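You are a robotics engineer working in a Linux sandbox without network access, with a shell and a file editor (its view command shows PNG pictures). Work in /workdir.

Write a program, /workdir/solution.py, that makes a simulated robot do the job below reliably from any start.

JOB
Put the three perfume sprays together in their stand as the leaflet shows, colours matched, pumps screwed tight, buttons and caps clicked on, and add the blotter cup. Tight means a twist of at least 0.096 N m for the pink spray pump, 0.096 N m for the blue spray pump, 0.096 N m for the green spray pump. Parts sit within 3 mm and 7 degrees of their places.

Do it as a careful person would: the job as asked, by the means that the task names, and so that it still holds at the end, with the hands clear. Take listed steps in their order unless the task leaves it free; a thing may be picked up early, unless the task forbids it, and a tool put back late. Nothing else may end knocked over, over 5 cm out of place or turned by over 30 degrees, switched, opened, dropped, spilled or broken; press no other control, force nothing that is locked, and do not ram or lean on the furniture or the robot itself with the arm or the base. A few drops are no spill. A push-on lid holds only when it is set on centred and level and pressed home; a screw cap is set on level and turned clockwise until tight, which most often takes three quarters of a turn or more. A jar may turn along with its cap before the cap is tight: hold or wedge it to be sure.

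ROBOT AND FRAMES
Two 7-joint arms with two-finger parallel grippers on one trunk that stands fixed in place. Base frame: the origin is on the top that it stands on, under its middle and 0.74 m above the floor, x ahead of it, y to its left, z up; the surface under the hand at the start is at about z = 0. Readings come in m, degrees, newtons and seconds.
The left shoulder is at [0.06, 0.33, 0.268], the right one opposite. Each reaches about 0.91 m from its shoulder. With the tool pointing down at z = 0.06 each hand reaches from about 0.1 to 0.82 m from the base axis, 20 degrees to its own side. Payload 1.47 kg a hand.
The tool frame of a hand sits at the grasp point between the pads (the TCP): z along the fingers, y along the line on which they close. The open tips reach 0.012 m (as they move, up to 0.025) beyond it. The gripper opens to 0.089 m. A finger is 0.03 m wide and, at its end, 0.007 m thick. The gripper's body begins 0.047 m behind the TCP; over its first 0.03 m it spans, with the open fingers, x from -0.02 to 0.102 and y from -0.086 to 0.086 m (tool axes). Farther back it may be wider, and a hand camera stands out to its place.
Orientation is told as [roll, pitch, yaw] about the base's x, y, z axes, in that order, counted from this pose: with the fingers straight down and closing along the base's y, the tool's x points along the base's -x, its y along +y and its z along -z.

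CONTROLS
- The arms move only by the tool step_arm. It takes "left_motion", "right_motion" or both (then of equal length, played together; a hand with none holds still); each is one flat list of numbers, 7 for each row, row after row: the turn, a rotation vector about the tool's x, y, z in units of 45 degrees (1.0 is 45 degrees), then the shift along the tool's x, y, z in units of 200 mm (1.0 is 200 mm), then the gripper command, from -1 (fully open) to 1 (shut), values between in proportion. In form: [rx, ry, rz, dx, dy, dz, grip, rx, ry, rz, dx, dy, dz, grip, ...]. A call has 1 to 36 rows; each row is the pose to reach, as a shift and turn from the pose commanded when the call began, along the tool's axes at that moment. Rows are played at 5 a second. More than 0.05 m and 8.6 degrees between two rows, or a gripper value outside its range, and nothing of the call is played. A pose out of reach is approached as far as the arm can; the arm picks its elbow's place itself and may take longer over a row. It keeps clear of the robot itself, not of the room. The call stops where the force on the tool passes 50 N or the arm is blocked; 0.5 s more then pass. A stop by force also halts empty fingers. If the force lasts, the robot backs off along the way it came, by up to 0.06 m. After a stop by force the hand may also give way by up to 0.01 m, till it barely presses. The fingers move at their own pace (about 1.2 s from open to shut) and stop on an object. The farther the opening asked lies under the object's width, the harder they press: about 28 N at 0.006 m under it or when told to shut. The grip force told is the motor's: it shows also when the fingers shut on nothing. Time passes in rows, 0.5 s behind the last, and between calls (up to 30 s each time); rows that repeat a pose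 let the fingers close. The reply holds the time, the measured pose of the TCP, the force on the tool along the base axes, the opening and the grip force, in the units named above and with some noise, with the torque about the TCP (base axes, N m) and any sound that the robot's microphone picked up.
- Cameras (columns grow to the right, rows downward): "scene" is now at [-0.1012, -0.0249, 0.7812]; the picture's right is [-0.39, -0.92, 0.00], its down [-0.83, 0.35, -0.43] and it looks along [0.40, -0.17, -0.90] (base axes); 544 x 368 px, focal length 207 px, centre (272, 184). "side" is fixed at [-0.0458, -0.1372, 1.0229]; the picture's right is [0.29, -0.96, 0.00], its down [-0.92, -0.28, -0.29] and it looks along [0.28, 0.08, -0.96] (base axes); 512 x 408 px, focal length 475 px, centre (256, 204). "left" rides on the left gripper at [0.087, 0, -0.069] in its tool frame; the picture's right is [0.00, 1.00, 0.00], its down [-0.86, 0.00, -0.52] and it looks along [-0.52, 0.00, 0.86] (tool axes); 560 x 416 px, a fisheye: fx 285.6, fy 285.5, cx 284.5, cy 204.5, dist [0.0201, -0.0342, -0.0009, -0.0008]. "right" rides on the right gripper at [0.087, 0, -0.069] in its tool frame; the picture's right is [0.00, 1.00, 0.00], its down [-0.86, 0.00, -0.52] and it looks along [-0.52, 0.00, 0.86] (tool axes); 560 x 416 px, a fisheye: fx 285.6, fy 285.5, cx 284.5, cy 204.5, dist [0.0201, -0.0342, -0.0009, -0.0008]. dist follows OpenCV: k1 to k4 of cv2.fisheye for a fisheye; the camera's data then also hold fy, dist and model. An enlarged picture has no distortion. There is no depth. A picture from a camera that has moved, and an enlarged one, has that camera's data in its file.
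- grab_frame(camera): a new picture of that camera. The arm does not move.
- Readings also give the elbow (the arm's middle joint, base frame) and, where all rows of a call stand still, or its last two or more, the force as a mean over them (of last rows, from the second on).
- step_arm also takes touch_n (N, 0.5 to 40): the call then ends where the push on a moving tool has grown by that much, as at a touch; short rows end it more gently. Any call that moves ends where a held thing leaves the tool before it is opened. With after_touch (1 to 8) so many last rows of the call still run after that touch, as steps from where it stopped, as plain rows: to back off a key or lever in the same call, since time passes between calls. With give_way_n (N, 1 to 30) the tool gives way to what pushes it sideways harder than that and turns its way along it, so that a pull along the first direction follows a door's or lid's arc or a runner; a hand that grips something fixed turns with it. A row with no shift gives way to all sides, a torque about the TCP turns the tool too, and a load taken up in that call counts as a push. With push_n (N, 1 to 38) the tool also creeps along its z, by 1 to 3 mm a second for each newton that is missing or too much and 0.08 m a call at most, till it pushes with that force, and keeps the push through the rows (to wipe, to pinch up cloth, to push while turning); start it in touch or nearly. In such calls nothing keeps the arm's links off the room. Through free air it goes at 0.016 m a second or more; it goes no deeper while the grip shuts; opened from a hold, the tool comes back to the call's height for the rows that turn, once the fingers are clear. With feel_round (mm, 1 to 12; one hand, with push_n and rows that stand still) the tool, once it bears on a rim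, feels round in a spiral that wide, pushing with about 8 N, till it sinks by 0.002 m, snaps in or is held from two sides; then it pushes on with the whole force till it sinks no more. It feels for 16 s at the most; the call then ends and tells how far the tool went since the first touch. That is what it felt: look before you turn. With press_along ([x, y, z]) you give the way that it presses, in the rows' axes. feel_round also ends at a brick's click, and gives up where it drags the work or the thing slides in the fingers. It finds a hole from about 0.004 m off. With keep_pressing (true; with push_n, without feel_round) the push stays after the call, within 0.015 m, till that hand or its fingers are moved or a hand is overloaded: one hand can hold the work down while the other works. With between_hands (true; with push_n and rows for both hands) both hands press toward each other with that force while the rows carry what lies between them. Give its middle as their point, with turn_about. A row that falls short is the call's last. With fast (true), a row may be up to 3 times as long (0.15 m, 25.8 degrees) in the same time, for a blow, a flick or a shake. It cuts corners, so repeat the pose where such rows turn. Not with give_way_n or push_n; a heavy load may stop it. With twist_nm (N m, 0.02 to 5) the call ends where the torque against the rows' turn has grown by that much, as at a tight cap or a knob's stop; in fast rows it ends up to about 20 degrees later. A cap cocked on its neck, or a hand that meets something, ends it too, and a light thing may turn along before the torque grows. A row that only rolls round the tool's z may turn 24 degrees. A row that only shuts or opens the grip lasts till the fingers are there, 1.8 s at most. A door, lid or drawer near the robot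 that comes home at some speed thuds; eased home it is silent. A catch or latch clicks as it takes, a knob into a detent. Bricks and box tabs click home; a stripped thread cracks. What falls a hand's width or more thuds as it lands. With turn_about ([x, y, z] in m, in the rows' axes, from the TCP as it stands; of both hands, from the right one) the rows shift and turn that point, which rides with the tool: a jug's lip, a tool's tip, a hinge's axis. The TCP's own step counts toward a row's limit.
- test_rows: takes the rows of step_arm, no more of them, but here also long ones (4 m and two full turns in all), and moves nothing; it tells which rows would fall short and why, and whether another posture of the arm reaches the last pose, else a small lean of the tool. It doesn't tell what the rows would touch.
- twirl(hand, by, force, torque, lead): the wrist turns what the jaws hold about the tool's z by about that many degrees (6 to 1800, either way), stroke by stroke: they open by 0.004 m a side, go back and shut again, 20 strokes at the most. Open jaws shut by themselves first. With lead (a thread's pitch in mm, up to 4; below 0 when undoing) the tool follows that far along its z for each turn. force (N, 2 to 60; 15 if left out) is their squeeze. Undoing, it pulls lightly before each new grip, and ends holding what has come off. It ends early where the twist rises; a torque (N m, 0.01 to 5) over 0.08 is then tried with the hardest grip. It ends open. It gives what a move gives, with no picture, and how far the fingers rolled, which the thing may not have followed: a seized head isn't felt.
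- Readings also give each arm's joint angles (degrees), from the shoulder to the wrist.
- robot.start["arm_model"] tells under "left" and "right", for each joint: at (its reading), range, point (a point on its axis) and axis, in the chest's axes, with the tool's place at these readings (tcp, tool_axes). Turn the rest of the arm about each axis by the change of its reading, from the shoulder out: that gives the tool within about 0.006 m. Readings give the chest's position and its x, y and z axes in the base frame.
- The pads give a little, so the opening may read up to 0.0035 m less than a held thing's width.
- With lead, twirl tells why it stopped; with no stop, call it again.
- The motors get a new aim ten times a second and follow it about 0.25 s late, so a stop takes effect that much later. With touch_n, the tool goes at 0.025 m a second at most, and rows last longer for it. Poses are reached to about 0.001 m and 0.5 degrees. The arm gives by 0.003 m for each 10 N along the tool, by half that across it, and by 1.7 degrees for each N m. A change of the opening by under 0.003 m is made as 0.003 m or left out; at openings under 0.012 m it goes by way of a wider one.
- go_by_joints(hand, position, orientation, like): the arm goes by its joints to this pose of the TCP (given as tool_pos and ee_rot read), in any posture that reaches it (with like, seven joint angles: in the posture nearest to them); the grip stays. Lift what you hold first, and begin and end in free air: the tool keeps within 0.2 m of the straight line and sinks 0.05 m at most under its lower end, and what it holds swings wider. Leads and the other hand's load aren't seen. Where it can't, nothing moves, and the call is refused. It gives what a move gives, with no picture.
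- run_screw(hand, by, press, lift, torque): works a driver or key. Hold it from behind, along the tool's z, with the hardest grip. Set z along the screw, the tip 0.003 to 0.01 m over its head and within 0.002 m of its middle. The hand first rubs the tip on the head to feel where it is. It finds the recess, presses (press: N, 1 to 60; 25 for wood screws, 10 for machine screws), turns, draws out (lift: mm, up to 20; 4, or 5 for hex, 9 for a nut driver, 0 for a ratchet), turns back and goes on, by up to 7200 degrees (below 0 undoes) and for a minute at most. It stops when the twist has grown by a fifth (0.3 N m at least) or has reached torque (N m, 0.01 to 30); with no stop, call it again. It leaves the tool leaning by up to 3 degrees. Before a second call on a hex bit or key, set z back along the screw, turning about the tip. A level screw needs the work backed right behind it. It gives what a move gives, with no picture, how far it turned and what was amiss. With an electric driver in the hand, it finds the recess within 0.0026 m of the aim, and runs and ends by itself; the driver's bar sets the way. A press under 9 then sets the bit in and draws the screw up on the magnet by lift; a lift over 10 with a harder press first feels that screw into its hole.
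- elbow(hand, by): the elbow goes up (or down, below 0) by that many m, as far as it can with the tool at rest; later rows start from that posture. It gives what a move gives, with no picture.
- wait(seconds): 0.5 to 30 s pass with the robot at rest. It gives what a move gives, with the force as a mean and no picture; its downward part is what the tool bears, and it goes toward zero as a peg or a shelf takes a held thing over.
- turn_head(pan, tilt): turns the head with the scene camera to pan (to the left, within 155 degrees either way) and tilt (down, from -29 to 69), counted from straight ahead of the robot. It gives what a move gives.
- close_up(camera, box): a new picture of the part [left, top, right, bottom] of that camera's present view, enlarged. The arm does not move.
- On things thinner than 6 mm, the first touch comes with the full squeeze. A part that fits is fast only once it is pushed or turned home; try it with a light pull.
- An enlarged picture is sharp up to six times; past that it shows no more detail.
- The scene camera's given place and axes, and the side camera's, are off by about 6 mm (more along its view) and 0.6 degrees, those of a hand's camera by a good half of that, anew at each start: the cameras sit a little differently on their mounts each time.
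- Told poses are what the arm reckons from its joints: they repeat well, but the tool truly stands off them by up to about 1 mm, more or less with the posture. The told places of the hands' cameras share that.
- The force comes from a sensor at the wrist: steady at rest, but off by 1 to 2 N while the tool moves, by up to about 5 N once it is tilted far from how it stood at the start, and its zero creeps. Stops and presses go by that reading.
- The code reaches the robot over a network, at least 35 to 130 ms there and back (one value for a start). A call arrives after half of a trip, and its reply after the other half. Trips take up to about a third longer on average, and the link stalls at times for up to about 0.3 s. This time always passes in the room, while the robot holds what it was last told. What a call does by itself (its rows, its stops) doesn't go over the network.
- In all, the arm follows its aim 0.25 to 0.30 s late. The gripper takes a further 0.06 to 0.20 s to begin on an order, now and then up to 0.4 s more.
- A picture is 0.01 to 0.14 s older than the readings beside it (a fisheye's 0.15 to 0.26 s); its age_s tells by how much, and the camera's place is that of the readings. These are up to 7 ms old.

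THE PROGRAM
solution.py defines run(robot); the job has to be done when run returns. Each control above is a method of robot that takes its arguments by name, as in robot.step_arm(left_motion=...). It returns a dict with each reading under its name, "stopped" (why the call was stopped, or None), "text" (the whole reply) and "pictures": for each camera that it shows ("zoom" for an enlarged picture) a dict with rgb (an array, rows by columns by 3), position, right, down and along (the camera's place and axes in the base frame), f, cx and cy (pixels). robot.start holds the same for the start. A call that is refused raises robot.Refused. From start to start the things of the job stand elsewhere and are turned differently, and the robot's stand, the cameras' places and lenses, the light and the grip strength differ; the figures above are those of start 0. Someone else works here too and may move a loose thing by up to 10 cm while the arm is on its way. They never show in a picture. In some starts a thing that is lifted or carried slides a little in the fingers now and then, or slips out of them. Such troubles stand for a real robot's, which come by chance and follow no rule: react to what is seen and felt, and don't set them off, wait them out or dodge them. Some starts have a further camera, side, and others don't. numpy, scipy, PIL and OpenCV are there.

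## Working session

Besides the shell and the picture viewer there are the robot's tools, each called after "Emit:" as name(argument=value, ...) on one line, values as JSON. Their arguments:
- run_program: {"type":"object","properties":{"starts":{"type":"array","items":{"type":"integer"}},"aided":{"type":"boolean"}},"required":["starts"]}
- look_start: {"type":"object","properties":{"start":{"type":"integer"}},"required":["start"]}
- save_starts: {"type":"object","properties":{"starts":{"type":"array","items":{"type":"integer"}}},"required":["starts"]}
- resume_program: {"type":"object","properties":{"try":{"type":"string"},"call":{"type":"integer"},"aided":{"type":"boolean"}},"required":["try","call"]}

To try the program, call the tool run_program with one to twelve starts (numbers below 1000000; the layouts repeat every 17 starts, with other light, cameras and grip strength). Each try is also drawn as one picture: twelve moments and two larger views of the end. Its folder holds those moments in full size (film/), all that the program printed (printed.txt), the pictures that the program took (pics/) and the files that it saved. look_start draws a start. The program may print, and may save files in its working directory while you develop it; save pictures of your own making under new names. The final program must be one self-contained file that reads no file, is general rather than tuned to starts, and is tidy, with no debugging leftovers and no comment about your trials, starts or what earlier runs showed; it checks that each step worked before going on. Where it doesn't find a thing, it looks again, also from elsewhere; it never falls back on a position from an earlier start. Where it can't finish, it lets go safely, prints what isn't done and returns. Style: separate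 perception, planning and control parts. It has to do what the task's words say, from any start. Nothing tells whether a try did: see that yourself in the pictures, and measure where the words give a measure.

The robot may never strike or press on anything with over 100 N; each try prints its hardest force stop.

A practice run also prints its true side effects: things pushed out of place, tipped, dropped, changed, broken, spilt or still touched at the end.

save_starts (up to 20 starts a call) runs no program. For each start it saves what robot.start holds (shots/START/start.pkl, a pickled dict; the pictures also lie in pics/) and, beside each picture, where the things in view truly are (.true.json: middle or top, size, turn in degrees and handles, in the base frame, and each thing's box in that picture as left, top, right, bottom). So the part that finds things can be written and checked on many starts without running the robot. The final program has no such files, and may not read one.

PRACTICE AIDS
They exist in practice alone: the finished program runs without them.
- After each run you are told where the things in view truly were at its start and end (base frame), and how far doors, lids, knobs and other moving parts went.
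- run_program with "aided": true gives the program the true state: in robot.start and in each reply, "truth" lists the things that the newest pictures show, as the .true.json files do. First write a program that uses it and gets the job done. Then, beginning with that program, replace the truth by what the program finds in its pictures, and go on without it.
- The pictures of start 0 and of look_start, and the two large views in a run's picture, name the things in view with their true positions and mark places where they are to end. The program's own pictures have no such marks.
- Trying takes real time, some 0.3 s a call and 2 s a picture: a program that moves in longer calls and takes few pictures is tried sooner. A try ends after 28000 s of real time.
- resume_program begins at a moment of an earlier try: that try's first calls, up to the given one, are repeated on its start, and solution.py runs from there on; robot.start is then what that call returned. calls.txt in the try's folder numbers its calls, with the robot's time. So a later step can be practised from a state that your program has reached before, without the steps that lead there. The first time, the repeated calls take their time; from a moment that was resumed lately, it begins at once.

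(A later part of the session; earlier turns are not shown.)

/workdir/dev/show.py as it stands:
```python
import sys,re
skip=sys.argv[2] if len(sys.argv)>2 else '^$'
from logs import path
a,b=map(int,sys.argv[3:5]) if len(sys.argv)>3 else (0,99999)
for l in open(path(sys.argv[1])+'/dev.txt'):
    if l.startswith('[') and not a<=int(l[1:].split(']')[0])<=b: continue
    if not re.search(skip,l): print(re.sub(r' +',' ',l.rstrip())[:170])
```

```bash
cd /workdir && export PYTHONPATH=dev:$PYTHONPATH OMP_NUM_THREADS=1; python3 dev/show.py runs/050_start33 'xxxx' 0 150 | cut -c1-250;  python3 dev/show.py runs/050_start33 'meas|hold|PLAN|VISIT|feel' 150 700 | cut -c1-150; grep "meas stand" runs/050_start33/dev.txt | awk '{print $4,$5}' | tr '\n' ' '
```

```text
[0] [0.317, -0.212, 0.36] [ 14. 70. 80. 67. -45. 109. 51.]
[1] 558.2 None [0.239, -0.1719, 0.445] [0.3514, 0.1197, 0.1479] [36. 44. 26. 70. -5. 96. 28.] t: 558.2
left_tool_pos: [0.3294, 0.652, 0.3596]
left_ee_rot: [-0.1, 0.0, -130.1]
left_ft_force: [0.3, 0.4, 0.4]
left_wrist_torque: [-0.05, 0.03, 0.0]
left_grip_width: 0.0
left_grasp_force: 22.6
left_j
[1] VISIT pink pump right c0.2 tilt0 cam62 o38 e1 l1
[5] insp pink pump 0.11 0.67 0.97 [0.0,-0.0,7.0] err [1.0,1.2,-1.5]
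[5] REFOUND pink pump [0.314 0.095 0.068] [0. 0. 1.] ([0.313, 0.094, 0.07], 11)
[5] VISIT pink pump right c0.2 tilt0 cam62 o38 e1 l1
[9] insp pink pump 0.12 0.69 0.96 [0.0,-0.0,7.0] err [1.0,1.2,-1.5]
[12] meas stand a0.99/114 [-0.3,-0.1,0.0]
[14] meas stand a0.99/90 [-0.2,-0.1,0.0]
[16] meas stand a0.98/75 [-0.1,-0.1,0.0]
[17] twirl False t: 637.1
[18] twirl True t: 672.3
[21] insp pink pump 1.00 0.99 0.96 [0.0,-0.0,-0.0] err [-1.0,0.2,-0.5]
[21] stand [[0.0356, 0.9994, 0.0, 0.3173], [-0.9994, 0.0356, 0.0, 0.0022], [0.0, -0.0, 1.0, 0.0]]
[87] stand [[0.0345, 0.9994, 0.0, 0.3173], [-0.9994, 0.0345, 0.0, 0.0023], [0.0, -0.0, 1.0, -0.0]] {'pink': -0.093, 'blue': -0.031, 'green': 0.031}
[87] PLAN blue pump left 0.8 fam0/-90 w24 u0 v10 to[0.378 0.405 0.012] | c0.3 tilt0 cam174 o38 e1 l1 | c0.5 tilt0 cam60 o38 e1 l1 t None
[99] meas blue pump a0.99/167 [0.7,0.5,0.1]
[101] meas blue pump a0.96/154 [0.7,0.4,0.1]
[103] meas blue pump a0.95/147 [0.7,0.4,0.1]
[105] hold w23.7 truth-belief [-0.5,-0.5,0.1] tilt 90 vs 90
[107] hold w23.7 truth-belief [-0.7,0.3,0.2] tilt 90 vs 90
[113] hold w23.7 truth-belief [-0.8,-0.3,0.0] tilt 90 vs 90
[117] feel False short by [-0.3,-0.2,0.8] F [ 0.7 0.2 -0.2]
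[119] PLAN blue pump right 4.6 fam0/-30 w24 u-6 v3 to[0.316 0.033 0.07 ] | c2.0 tilt60 cam60 o38 e1 l1 | c1.2 tilt30 cam32 o38 e1 l1 t 842.0
[131] meas blue pump a0.92/182 [-1.6,0.4,1.1]
[133] meas blue pump a0.93/184 [-1.3,0.3,1.1]
[135] meas blue pump a0.86/186 [-1.2,0.2,1.1]
[137] hold w23.9 truth-belief [0.1,-0.4,-0.3] tilt 87 vs 90
[139] hold w23.9 truth-belief [0.7,-0.3,0.1] tilt 87 vs 90
[143] meas stand a1.00/127 [-0.8,-0.1,-0.0]
[145] meas stand a0.97/111 [-0.8,-0.1,-0.0]
[146] hold w23.9 truth-belief [-2.0,0.9,0.9] tilt 3 vs 0
[146] AIM error [-2.9,0.8]
[149] feel True short by [-0.3,-0.1,4.0] F [ 0.6 0.2 -0.2]
left_tool_pos: [0.3294, 0.652, 0.3596]
left_ee_rot: [-0.1, 0.0, -130.1]
left_ft_force: [0.3, 0.4, 0.4]
left_wrist_torque: [-0.05, 0.03, 0.0]
left_grip_width: 0.0
left_grasp_force: 22.6
left_j
[152] insp blue pump 0.72 1.00 1.00 [-0.0,0.0,6.0] err [-0.8,1.2,-0.6]
[156] insp blue pump 0.93 1.00 0.99 [-0.0,0.0,6.0] err [-0.8,1.2,-0.6]
[164] twirl False t: 971.8
[165] twirl True t: 992.5
[168] insp blue pump 1.00 0.99 0.98 [-0.0,0.0,-0.0] err [-0.8,1.2,-0.6]
[198] VETO [False, True] row 33: the arm would meet the other arm; short by 0.023 m and 0.0 deg
[198] UNWIND left left hand would fall short: row 33 (row 33: the arm would meet the other arm; short by 0.023 m and 0.0 degrees; another
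[204] VETO [False, True] row 33: the arm would meet the other arm; short by 0.033 m and 0.0 deg
[206] VETO [False, True] row 33: the arm would meet the other arm; short by 0.024 m and 0.0 deg
[206] UNWIND left left hand would fall short: row 33 (row 33: the arm would meet the other arm; short by 0.024 m and 0.0 degrees; another
[208] VETO [False, True] row 33: the arm is stretched; short by 0.012 m and 0.0 degrees; anothe
[208] UNWIND left left hand would fall short: row 33 (row 33: the arm is stretched; short by 0.012 m and 0.0 degrees; another posture of t
[230] AIM error [0.0,-0.2]
[235] insp green pump 0.73 0.77 0.79 [0.0,0.0,4.5] err [-0.6,0.3,-2.1]
[240] insp green pump 0.93 0.99 0.99 [0.0,0.0,5.0] err [-0.6,0.3,-1.6]
[248] twirl True t: 1225.7
[251] insp green pump 0.98 0.97 0.96 [0.0,0.0,-0.0] err [-0.6,0.3,-0.6]
[274] AIM error [-1.3,-0.2]
[282] push 10.0 12.0 over floor 1.4
[292] push 42.0 24.0 over floor -1.7
[295] insp pink button 0.00 1.00 1.00 [0.0,-0.0,6.0] err [0.1,0.2,1.4]
[300] insp pink button 1.00 1.00 1.00 [0.0,-0.0,4.6] err [0.1,0.2,0.0]
[317] push 42.0 26.3 over floor 3.7 snap
[319] insp pink button 1.00 1.00 1.00 [0.0,-0.0,-0.0] err [0.1,0.2,-0.6]
[346] AIM error [0.1,0.0]
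[354] push 10.0 11.0 over floor 0.4
[361] push 42.0 15.9 over floor 0.9 snap
[364] insp blue button 1.00 1.00 1.00 [0.0,-0.0,1.4] err [-0.8,1.2,-0.2]
[371] VETO [True, False] row 24: the arm is stretched; short by 0.02 m and 4.0 degrees; another
[371] UNWIND left left hand would fall short: row 24 (row 24: the arm is stretched; short by 0.02 m and 4.0 degrees; another posture of th
[396] AIM error [0.6,-0.1]
[406] push 10.0 11.2 over floor 0.9
[417] push 42.0 24.0 over floor -0.7
[420] insp green button 1.00 1.00 1.00 [0.0,-0.0,3.2] err [-0.6,1.3,-1.4]
[424] insp green button 1.00 1.00 1.00 [0.0,-0.0,3.2] err [-0.6,1.3,-1.4]
[442] push 42.0 26.8 over floor 3.7 snap
[444] insp green button 1.00 1.00 0.16 [0.0,-0.0,-0.0] err [-0.6,1.3,-0.6]
[463] AIM error [1.3,-0.1]
[473] push 42.0 18.3 over floor 0.5 snap
[476] insp pink cap 0.98 0.99 0.99 [0.0,-0.0,-0.0] err [-0.9,1.2,-0.8]
[482] VETO [True, False] row 18: the arm is stretched; short by 0.01 m and 1.0 degrees; another
[482] UNWIND right right hand would fall short: row 18, 19, 20, 21, 22, 23, 24, 25, 26 (row 18: the arm is stretched; short by 0.01 m and 1
[507] AIM error [-0.5,-0.1]
[520] push 42.0 24.8 over floor 0.6 snap
[523] insp blue cap 1.00 1.00 1.00 [0.0,-0.0,0.4] err [-0.8,1.2,-0.4]
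[543] AIM error [-0.0,-0.2]
[553] push 42.0 24.0 over floor 0.3 snap
[556] insp green cap 1.00 0.99 0.96 [0.0,-0.0,-0.0] err [-0.6,0.3,-0.8]
[562] VETO [True, False] row 20: the arm is stretched; short by 0.047 m and 5.0 degrees; anothe
[562] UNWIND left left hand would fall short: row 20, 21, 22, 23, 24, 25 (row 20: the arm is stretched; short by 0.047 m and 5.0 degrees;
[585] AIM error [0.6,0.4]
[600] push 10.0 11.4 over floor 0.4
[603] insp cup 0.57 0.57 0.57 [0.0,0.0,0.0] err [-0.5,1.3,-0.5]
[603] real s 1648 cpu 140 MB 501 {'elbow': 2, 'test_rows': 105, 'step_arm': 921, 'close_up': 118, 'twirl': 320, 'go_by_joints': 40}
a0.99/114 [-0.3,-0.1,0.0] a0.99/90 [-0.2,-0.1,0.0] a0.98/75 [-0.1,-0.1,0.0] a1.00/127 [-0.8,-0.1,-0.0] a0.97/111 [-0.8,-0.1,-0.0] a1.00/144 [-0.5,-0.6,-0.0] a1.00/118 [-0.4,-0.5,-0.0] a0.99/96 [-0.4,-0.4,-0.0] a1.00/57 [-0.8,-0.7,-0.0] a1.00/61 [-0.7,-0.7,-0.0] a1.00/138 [-0.1,0.5,-0.0] a0.99/123 [-0.1,0.4,-0.0] a0.97/111 [-0.2,0.4,-0.0] a0.99/141 [-0.5,0.4,-0.0] a0.98/129 [-0.5,0.5,-0.0] a0.99/121 [-0.4,0.5,-0.0] a1.00/146 [-0.4,0.4,-0.0] a0.99/120 [-0.4,0.4,-0.0] a0.99/118 [-0.3,0.4,-0.0] a0.99/96 [0.1,0.1,-0.0] a0.97/75 [0.2,0.2,-0.0] 
```

```bash
cd /workdir && export PYTHONPATH=dev:$PYTHONPATH OMP_NUM_THREADS=1 && python3 dev/build.py dev/spy.py && wc -l src/*.py solution.py && cat dev/build.py && cat src/00_head.py src/10_geometry.py src/20_solids.py src/25_models.py
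```

```text
    14 src/00_head.py
    93 src/10_geometry.py
    55 src/20_solids.py
   134 src/25_models.py
   171 src/30_view.py
   217 src/35_fit.py
   216 src/40_find.py
    93 src/45_world.py
    75 src/50_kinematics.py
    93 src/55_route.py
   215 src/60_grasp.py
   180 src/65_plan.py
   195 src/70_arm.py
   155 src/75_crew.py
   232 src/80_skills.py
   216 src/90_job.py
  2482 solution.py
  4836 total
"""build.py [final] [extra.py ...]"""
import sys,glob
a=sys.argv[1:]; final='final' in a
fs=sorted(glob.glob('/workdir/src/*.py'))+[x for x in a if x!='final']+([] if final else ['/workdir/dev/hook.py'])
open('/workdir/solution.py','w').write(''.join(open(f).read() for f in fs))
"""Assemble the perfume spray set with two arms and their hand cameras."""

import collections
import contextlib
import copy
import functools
import itertools

import cv2
import numpy as np
from scipy import ndimage
from scipy.spatial.transform import Rotation


# ----------------------------------------------------------------------------
# Geometry
# ----------------------------------------------------------------------------

X, Y, Z = np.eye(3)
FINGERS_DOWN = np.diag([-1.0, 1.0, -1.0])


def unit(vector):
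    vector = np.asarray(vector, float)
    return vector / np.maximum(np.linalg.norm(vector, axis=-1, keepdims=True), 1e-12)


def turn(axis, degrees):
    return Rotation.from_rotvec(unit(axis) * np.radians(degrees)).as_matrix()


def nearest_axes(matrix):
    return Rotation.from_matrix(matrix).as_matrix()


def frame(axes=None, origin=(0, 0, 0)):
    pose = np.eye(4)
    if axes is not None:
        pose[:3, :3] = axes
    pose[:3, 3] = origin
    return pose


def inverse(pose):
    return frame(pose[:3, :3].T, -pose[:3, :3].T @ pose[:3, 3])


def transform(pose, points):
    return np.asarray(points) @ pose[:3, :3].T + pose[:3, 3]


def shifted(pose, offset):
    return frame(pose[:3, :3], pose[:3, 3] + offset)


def heading(vector):
    return np.degrees(np.arctan2(vector[1], vector[0]))


def wrap(degrees):
    return (degrees + 180.0) % 360.0 - 180.0


def angle_between(a, b):
    return np.degrees(np.arccos(np.clip(unit(a) @ unit(b), -1, 1)))


def gap_between(a, b):
    """Distance (m) and turn (degrees) between two poses."""
    return (np.linalg.norm(a[:3, 3] - b[:3, 3]),
            np.degrees(Rotation.from_matrix(a[:3, :3].T @ b[:3, :3]).magnitude()))


def axes_along(z, x_hint=X):
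    """Right-handed axes with the given z, and x as near to the hint as can be."""
    z = unit(z)
    y = np.cross(z, x_hint)
    y = unit(y if np.linalg.norm(y) > 1e-6 else np.cross(z, Y))
    return np.column_stack([np.cross(y, z), y, z])


def tool_axes(yaw, lean=0.0):
    """Fingers down, turned by yaw; a positive lean lifts the camera's side."""
    return turn(Z, yaw) @ turn(Y, lean) @ FINGERS_DOWN


def lattice(reach, step, dimensions=2):
    """Shifts spread evenly over a disc in the level plane, or over a ball."""
    line = np.arange(-round(reach / step), round(reach / step) + 1) * step
    shifts = np.stack(np.meshgrid(line, line, line if dimensions == 3 else 0), -1).reshape(-1, 3)
    return shifts[np.linalg.norm(shifts, axis=1) <= reach + 1e-9]


def blend(a, b, share):
    spin = Rotation.from_matrix(a[:3, :3].T @ b[:3, :3]).as_rotvec()
    return frame(a[:3, :3] @ Rotation.from_rotvec(spin * share).as_matrix(),
                 a[:3, 3] + share * (b[:3, 3] - a[:3, 3]))


def subdivide(poses, length, degrees):
    """The poses after the first, with more in between so that no step is too long."""
    steps = []
    for a, b in zip(poses, poses[1:]):
        distance, angle = gap_between(a, b)
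        count = max(1, int(np.ceil(max(distance / length, angle / degrees))))
        steps += [blend(a, b, k / count) for k in range(1, count + 1)]
    return steps


# ----------------------------------------------------------------------------
# Solids: the convex pieces that every model is made of
# ----------------------------------------------------------------------------

class Box:
    def __init__(self, x, y, z, paint=None, rounding=0.0):
        low, high = np.array([x, y, z], float).T
        self.centre, self.half = (low + high) / 2, (high - low) / 2
        self.paint, self.rounding = paint, rounding
        self.radius = np.linalg.norm(self.half)
        signs = np.array(list(itertools.product((-1, 1), repeat=3)))
        bulges = unit([b for b in itertools.product((0, 1), repeat=3) if any(b)])
        corners = self.half - rounding + rounding * bulges[:7 if rounding else 1]
        self.vertices = self.centre + (signs[:, None] * corners).reshape(-1, 3)

    def distance(self, points):
        over = np.abs(points - self.centre) - self.half + self.rounding
        return (np.linalg.norm(np.maximum(over, 0), axis=-1)
                + np.minimum(over.max(axis=-1), 0) - self.rounding)

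    def skin(self, spacing):
        """Points spread over the surface."""
        lines = [np.linspace(-h, h, int(np.ceil(2 * h / spacing)) + 1) for h in self.half]
        grid = np.stack(np.meshgrid(*lines), -1).reshape(-1, 3)
        return self.centre + grid[np.isclose(np.abs(grid), self.half).any(axis=1)]


class Cylinder:
    """Round about the z axis."""

    def __init__(self, r, z, paint=None, rounding=0.0):
        self.r, self.z, self.paint = r, z, paint
        self.centre, self.half = Z * np.mean(z), (z[1] - z[0]) / 2
        self.radius = np.hypot(r, self.half)
        inset = 0.3 * rounding
        profile = {(r - rounding, 0), (r - inset, inset), (r, rounding)}
        self.vertices = np.vstack([self.ring(radius, end, 48) for radius, rise in sorted(profile)
                                   for end in (z[0] + rise, z[1] - rise)])

    @staticmethod
    def ring(r, z, count):
        angles = np.arange(count) * 2 * np.pi / count
        return np.column_stack([r * np.cos(angles), r * np.sin(angles), np.full(count, z)])

    def distance(self, points):
        side = np.hypot(points[..., 0], points[..., 1]) - self.r
        end = np.abs(points[..., 2] - self.centre[2]) - self.half
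        return np.hypot(np.maximum(side, 0), np.maximum(end, 0)) + np.minimum(np.maximum(side, end), 0)

    def skin(self, spacing):
        count = 4 * int(np.ceil(np.pi * self.r / 2 / spacing))
        levels = np.linspace(*self.z, int(np.ceil(2 * self.half / spacing)) + 1)
        return np.vstack([self.ring(self.r, z, count) for z in levels] + [np.outer(self.z, Z)])


# ----------------------------------------------------------------------------
# Models of the kit and of the robot (metres)
# ----------------------------------------------------------------------------

COLOURS = ("pink", "blue", "green")
HANDS = ("left", "right")

WORK_AREA = ((-0.08, -0.75), (0.72, 0.85))
TALLEST = 0.29

STAND_TOP = 0.028
POCKET_FLOOR = 0.012
POCKETS = (-0.093, -0.031, 0.031)
CUP_POCKET = 0.093
BOTTLE_SHOULDER, BOTTLE_TOP = 0.052, 0.061
COLLAR_TOP, CROWN_TOP, STEM_TOP, TUBE_END = 0.0124, 0.0206, 0.0286, -0.0343
COLLAR_HOME = 0.0523
THREAD_PITCH = 0.002
BORES = {"button": 0.0021, "cap": 0.009}
FULL_OPENING = 0.089


def both_ways(half):
    return -half, half


def solids_of(kind, colour=None, seated=False):
    """A thing's solids, its main one first, with z up as it is assembled. seated: as it looks in the stand."""
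    sunk = (STAND_TOP - POCKET_FLOOR) * seated
    if kind == "bottle":
        return [Box(both_ways(0.0179), both_ways(0.0119), (sunk, BOTTLE_SHOULDER), colour, 0.0015),
                Cylinder(0.0069, (BOTTLE_SHOULDER, BOTTLE_TOP), colour, 0.0005)]
    if kind == "pump":
        return [Cylinder(0.0121, (0, COLLAR_TOP), colour, 0.0006),
                Cylinder(0.0084, (COLLAR_TOP, CROWN_TOP), f"gold on {colour}" if seated else "gold", 0.0012),
                Cylinder(0.0019, (CROWN_TOP, STEM_TOP), "white", 0.0008),
                Cylinder(0.0015, (TUBE_END, 0.002), "white", 0.0007)]
    if kind == "button":
        return [Cylinder(0.0065, (0, 0.013), colour, 0.0007)]
    if kind == "cap":
        return [Cylinder(0.012, (0, 0.027), colour, 0.0007)]
    if kind == "cup":
        return [Cylinder(0.0168, (sunk, 0.052), "gold", 0.0005), Cylinder(0.0135, (0.052, 0.083))]
    if kind == "stand":
        x, y = both_ways(0.125), both_ways(0.036)
        return [Box(x, y, (STAND_TOP - 1e-5, STAND_TOP), "white"), Box(x, y, (0, STAND_TOP - 0.002))]
    x, top = both_ways(0.085), both_ways(0.022)
    return [Box(x, top, (0.042, 0.05), "walnut"), Box(x, both_ways(0.03), (0, 0.008), "walnut"),
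            Box((0.075, 0.085), top, (0.008, 0.042), "walnut"),
            Box((-0.085, -0.075), top, (0.008, 0.042), "walnut")]


class Thing:
    def __init__(self, kind, colour=None, pose=None, solids=None):
        self.kind, self.colour = kind, colour
        self.name = f"{colour} {kind}" if colour else kind
        self.solids = solids or solids_of(kind, colour)
        self.pose = pose
        self.vertices = np.vstack([solid.vertices for solid in self.solids])
        self.middle = (self.vertices.min(axis=0) + self.vertices.max(axis=0)) / 2
        self.radius = np.linalg.norm(self.vertices - self.middle, axis=1).max()

    def at(self, pose):
        twin = copy.copy(self)
        twin.pose = pose
        return twin

    def as_seated(self):
        return Thing(self.kind, self.colour, self.pose, solids_of(self.kind, self.colour, seated=True))

    @property
    def centre(self):
        return transform(self.pose, self.middle)

    @property
    def axis(self):
        return self.pose[:3, 2]

    @property
    def bottom(self):
        return transform(self.pose, self.vertices)[:, 2].min()

    def distance(self, points):
        local = transform(inverse(self.pose), points)
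        return np.min([solid.distance(local) for solid in self.solids], axis=0)


def kit_parts():
    """The loose parts, in the leaflet's order."""
    return [Thing(kind, colour) for kind in ("bottle", "pump", "button", "cap") for colour in COLOURS] + [Thing("cup")]


def fingertip(opening):
    """How far the fingers reach past the TCP: they ride on a swinging link."""
    return np.sqrt(0.055 ** 2 - (opening / 2 - 0.009) ** 2) - 0.03004


def finger_solids(opening):
    """Per side: plate with pad, rib, and the links behind them, in the tool frame."""
    face, tip = opening / 2, fingertip(opening)
    pieces = [(0.0155, 0.0, 0.007, 0.040, 0.0005), (0.008, 0.007, 0.014, 0.040, 0.0115),
              (0.016, 0.002, 0.020, 0.060, 0.038), (0.010, 0.015, 0.034, 0.075, 0.047),
              (0.010, 0.015, 0.044, 0.105, 0.062)]
    return [Box(both_ways(x), sorted((side * (face + inner), side * (face + outer))), (tip - back, tip - front))
            for x, inner, outer, back, front in pieces for side in (-1, 1)]


GRIPPER_BODY = [
    Box(both_ways(0.024), both_ways(0.053), (-0.085, -0.047)),
    Box(both_ways(0.033), both_ways(0.052), (-0.120, -0.085)),
    Box(both_ways(0.038), both_ways(0.047), (-0.155, -0.120)),
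    Box(both_ways(0.038), (-0.055, 0.038), (-0.190, -0.155)),
    Box((-0.057, -0.030), both_ways(0.019), (-0.127, -0.080)),
    Box((0.073, 0.111), both_ways(0.016), (-0.104, -0.064)),
    Box((0.035, 0.085), both_ways(0.008), (-0.130, -0.088)),
]


def robot_fixtures(shoulders):
    """The camera mast, and each arm's base with the shoulder as it stands while the arm is parked."""
    mast = [Cylinder(0.05, (0, 0.045)), Box((-0.09, 0.066), both_ways(0.028), (0.045, 0.093)),
            Box((-0.09, 0.025), both_ways(0.028), (0.093, 0.5))]
    fixtures = [Thing("mast", pose=frame(), solids=mast)]
    for shoulder in shoulders:
        bulge = Box((-0.08, 0.03), sorted((0, -0.125 * np.sign(shoulder[1]))), (0.2, 0.35))
        fixtures.append(Thing("base", pose=frame(origin=shoulder * (1, 1, 0)),
                              solids=[Cylinder(0.066, (0, 0.16)), Cylinder(0.08, (0.16, 0.33)), bulge]))
    return fixtures


def gripper_at(tool, opening):
    return Thing("gripper", pose=tool, solids=finger_solids(opening) + GRIPPER_BODY)
```

```bash
cd /workdir && cat src/80_skills.py
```

```text
# ----------------------------------------------------------------------------
# Control: picking, placing and fastening
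# ----------------------------------------------------------------------------

class Mislaid(Trouble):
    """A thing is not where it was thought to be."""

    def __init__(self, thing, message):
        super().__init__(message)
        self.thing = thing


class Missing(Trouble):
    """A thing was not found, wherever the cameras looked."""


class Stuck(Trouble):
    """No way to go on was found."""


class Handler:
    TOUCH = 4.0          # newtons at which a careful move ends
    ARM_ERROR = 0.0045   # how far off its known place an arm may find a thing that has not moved
    HARDEST_PRESS = 42.0
    TIGHT = 0.18         # newton metres, with a margin over what is asked
    # Where to try next when a part meets the rim of its seat: (toward the camera, across), in millimetres.
    NUDGES = ((0, 0), (0.8, 0), (-0.8, 0), (0, 0.7), (0, -0.7), (1.5, 0), (-1.5, 0),
              (0.8, 0.7), (-0.8, -0.7), (0.8, -0.7), (-0.8, 0.7))

    def __init__(self, crew):
        self.crew, self.world = crew, crew.world
        self.trail = []          # poses by which the hand can get out of where it is, the last one first
        self.heading_for = None  # the hold that the hand is on its way to
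        self.grip_width = 0.0    # what the fingers shut to on the part that they hold

    def watch(self, arm, point, radius):
        view = arm.look(point, radius)
        if arm.hand in self.crew.held:
            held = self.crew.held[arm.hand]
            view.blockers.append(held.at(view.tool @ held.pose))
        return view

    def measure(self, arm, thing, views, least=0.4):
        """Add a view of the thing to the views. Returns the thing as they all show it, if that is near its known place."""
        others, known = self.world.others(thing.name), self.world[thing.name]
        view = self.watch(arm, thing.centre, thing.radius + 0.015)
        fit = fit_slab if thing.kind == "stand" else functools.partial(fit_part, spin=6)
        latest = fit(thing, [view], others, 0.005)
        if latest.samples > (60 if thing.kind == "stand" else 15) and latest.agreement < least:
            raise Mislaid(thing, f"the {thing.name} is not seen where it was")
        views.append(view)
        seen = thing.at(fit(thing.at(latest.pose), views, others, 0.002).pose)
        distance, angle = gap_between(seen.pose, known.pose)
        if distance < self.ARM_ERROR and angle < 8:
            return seen
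        message = f"the {thing.name} is {distance * 1000:.0f} mm and {angle:.0f} degrees off where it was"
        if thing.kind == "stand" or is_on_seat(self.world, known):
            raise Mislaid(thing, message)
        self.world.put(seen)
        raise Trouble(message)

    def creep(self, arm, pose):
        """Go on into a tight place, where nothing should be touched."""
        self.trail.append(arm.aim)
        if arm.feel(pose, self.TOUCH):
            raise Blocked(f"the {arm.hand} hand touched something on its way in")
        if gap_between(arm.pose, pose)[0] > 0.003:
            raise Blocked(f"the {arm.hand} arm fell short of a pose")

    def back_out(self, arm, way):
        start = arm.aim
        self.trail = [shifted(start, way[-1])]
        arm.move(*[shifted(start, offset) for offset in way], stride=0.012, slack=0.02)
        self.trail = []

    def retreat(self, arm):
        """After trouble: back the way the hand came, and a little higher."""
        trail, self.trail = self.trail[::-1] or [arm.aim], []
        arm.move(*trail, shifted(trail[-1], np.clip(CRUISE - trail[-1][2, 3], 0, 0.04) * Z), stride=0.012, slack=0.08)

    def approach(self, arm, landmark, hold, short_by=0.0):
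        """Bring the fingers to the hold, following the landmark as it is seen on the way.

        Returns the landmark as last seen, and the views of it.
        """
        self.crew.make_way_for(arm)
        self.heading_for, arm.asked_opening = hold, hold.opening
        self.crew.travel(arm, shifted(hold.tool, hold.empty[-1]))
        seen, views, outward = landmark, [], unit(hold.empty[0])
        for offset in [*hold.empty[-2::-1], 0.02 * outward, short_by * outward]:
            seen = self.measure(arm, seen, views)
            self.creep(arm, shifted(seen.pose @ inverse(landmark.pose) @ hold.tool, offset))
        return self.measure(arm, seen, views, least=0.2), views

    def pick(self, arm, part, transfer):
        hold, width = transfer.pick, transfer.grip.width
        seen, views = self.approach(arm, part, hold)
        turned = true_attitude(seen, views, self.world.others(part.name))
        if angle_between(turned.axis, seen.axis) > 20:
            self.world.put(turned)
            raise Trouble(f"the {part.name} lies another way round than it seemed to")
        found = arm.grip(0.0)
        if not width - 0.004 < found < width + 0.002:
            arm.grip(hold.opening)
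            raise Mislaid(part, f"the fingers shut to {found * 1000:.1f} mm on the {part.name}")
        seen = seen.at(fit_part(seen, views, self.world.others(), 0.002, 6, rise=0.0002).pose)
        self.crew.held[arm.hand] = clamped(seen, arm.pose, inverse(hold.tool) @ part.pose)
        self.grip_width = found
        self.world.forget(part.name)
        self.check_hold(arm, np.cross(arm.pose[:3, 1], Z))
        self.back_out(arm, hold.loaded)
        self.check_hold(arm)

    def check_hold(self, arm, way=-Z, knocked=False):
        """See that the part is still in the fingers, and how it lies there now. It is likeliest to slide that way."""
        held = self.crew.held[arm.hand]
        if arm.opening < 0.001:
            raise Dropped(f"the {held.name} is no longer between the fingers")
        regripped = self.regripped(arm)
        view = arm.look(transform(arm.pose, held.centre), held.radius + 0.015)
        pose = fit_in_hand(held.at(view.tool @ held.pose), view, self.world.others(), way, knocked or regripped)
        self.crew.held[arm.hand] = held.at(inverse(view.tool) @ pose)
        if regripped:
            self.grip_width = arm.opening
            raise Trouble(f"the fingers have lost their grip on the {held.name} and caught it elsewhere")

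    def regripped(self, arm):
        return arm.opening < 0.001 or abs(arm.opening - self.grip_width) > 0.002

    def locate(self, arm, support, hover):
        """Look at the support while going down to hover. Returns the small move by which this arm finds it off."""
        views = []
        seen = self.measure(arm, support.as_seated(), views)
        arm.move(hover)
        return self.measure(arm, seen, views).pose @ inverse(support.pose)

    def spun_to_suit(self, arm, goal, hold):
        """The goal's pose, spun about its axis as the hold has it."""
        spins = SPINS[::12] if goal.kind == "bottle" else SPINS
        return min(goal.pose @ spins, key=lambda pose: gap_between(pose, hold.tool @ self.crew.held[arm.hand].pose)[1])

    def descend(self, arm, goal, hold, nudge=(0, 0)):
        """Take the held part down to the goal, or till it touches. Returns the tool's pose for the goal."""
        self.check_hold(arm, knocked=any(nudge))
        tool = self.spun_to_suit(arm, goal, hold) @ inverse(self.crew.held[arm.hand].pose)
        tool = shifted(tool, (nudge[0] * unit(np.cross(tool[:3, 1], -Z)) + nudge[1] * tool[:3, 1]) / 1000)
        self.trail = [shifted(tool, hold.loaded[-1] + 0.015 * Z)]
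        arm.settle(shifted(tool, hold.loaded[-1] - 0.005 * Z))
        arm.feel(shifted(tool, -0.001 * Z), 3.0, 0.003)
        if self.regripped(arm):
            self.check_hold(arm)
        return tool

    def let_go(self, arm, goal, hold):
        arm.grip(hold.opening)
        del self.crew.held[arm.hand]
        self.world.put(goal)
        self.back_out(arm, hold.empty)

    def set_down(self, arm, goal, hold):
        """Put the held part on the table."""
        self.heading_for = hold
        self.crew.travel(arm, shifted(hold.tool, hold.loaded[-1] + 0.02 * Z))
        tool = self.descend(arm, goal, hold)
        if arm.pose[2, 3] > tool[2, 3] + 0.02:
            raise Blocked(f"the {goal.name} meets something above the table")
        self.let_go(arm, goal, hold)
        if goal.kind == "button":
            self.world.forget(goal.name)

    def insert(self, arm, goal, hold):
        """Put the held part on its seat, and press it on if it is a button or cap. Returns whether it clicked."""
        self.heading_for, link = hold, self.crew.link
        hover = shifted(hold.tool, hold.loaded[-1])
        self.crew.travel(arm, shifted(hover, 0.04 * Z))
        stroke = SEATS[goal.kind].loose - seat_offset(self.world, goal)[2] if goal.kind in PUSH_ON else 0.0
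        goal = goal.at(self.locate(arm, self.world[support_of(goal)], hover) @ goal.pose)
        link.sounds.clear()
        tool = self.find_seat(arm, goal, hold, stroke)
        if goal.kind in PUSH_ON and not link.clicked():
            arm.push(self.HARDEST_PRESS, tool[2, 3], link.clicked)
        self.let_go(arm, goal, hold)
        return goal.kind in PUSH_ON and link.clicked()

    def find_seat(self, arm, goal, hold, stroke):
        """Lower the part till it bears on its seat, stroke over the goal. Where it meets a rim, try close by."""
        leeway = SEATS[goal.kind].leeway
        for nudge in self.NUDGES:
            tool = self.descend(arm, goal, hold, nudge)
            met, bearing = arm.pose[2, 3], tool[2, 3] + stroke
            if met > bearing + min(leeway, 0.003):
                arm.push(10.0, bearing)
            yielded = met - arm.pose[2, 3] > 0.0008
            if arm.pose[2, 3] < bearing + leeway + 0.003 * yielded or self.crew.link.clicked():
                return tool
            arm.move(shifted(arm.aim, (tool[2, 3] + hold.loaded[-1][2] - 0.005 - arm.aim[2, 3]) * Z), stride=0.006)
        raise Blocked(f"the {goal.name} does not go down into its place")

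    def inspect(self, arm, part):
        """Look whether the part sits on its seat, and how high. Returns it as seen."""
        seen = sight_on_seat(self.world, part, self.watch(arm, part.centre, part.radius + 0.02))
        if not seen:
            raise Mislaid(part, f"the {part.name} is not seen on its seat")
        return self.world.put(seen)

    def hover_over(self, arm, part, hold):
        """Inspect the part from the start of the way in. Returns it as seen, and the hold that suits its height."""
        self.heading_for, arm.asked_opening = hold, hold.opening
        self.crew.travel(arm, shifted(hold.tool, hold.empty[-1]))
        seen = self.inspect(arm, part)
        return seen, hold._replace(tool=shifted(hold.tool, seen.pose[:3, 3] - part.pose[:3, 3]))

    def screw(self, arm, part, hold):
        """Screw the pump on. Returns whether the twist rose to tight."""
        self.approach(arm, self.world["stand"], hold)
        tight = any(arm.twirl(1500, self.TIGHT) for _ in range(2))
        arm.grip(hold.opening)
        self.back_out(arm, hold.empty)
        return tight

    def press(self, arm, part, hold):
        """Press the part on with shut fingertips. Returns whether it clicked, or bore the full force when home."""
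        home = hold.tool[2, 3] + SEATS[part.kind].home - seat_offset(self.world, part)[2]
        self.approach(arm, self.world["stand"], hold, 0.005)
        self.crew.link.sounds.clear()
        arm.feel(shifted(arm.aim, (home - 0.002 - arm.aim[2, 3]) * Z), self.TOUCH, 0.002)
        force = arm.push(self.HARDEST_PRESS, home - 0.003, self.crew.link.clicked)
        fast = (self.crew.link.clicked() or force >= self.HARDEST_PRESS) and arm.pose[2, 3] < home + 0.003
        self.back_out(arm, hold.empty)
        return fast
```

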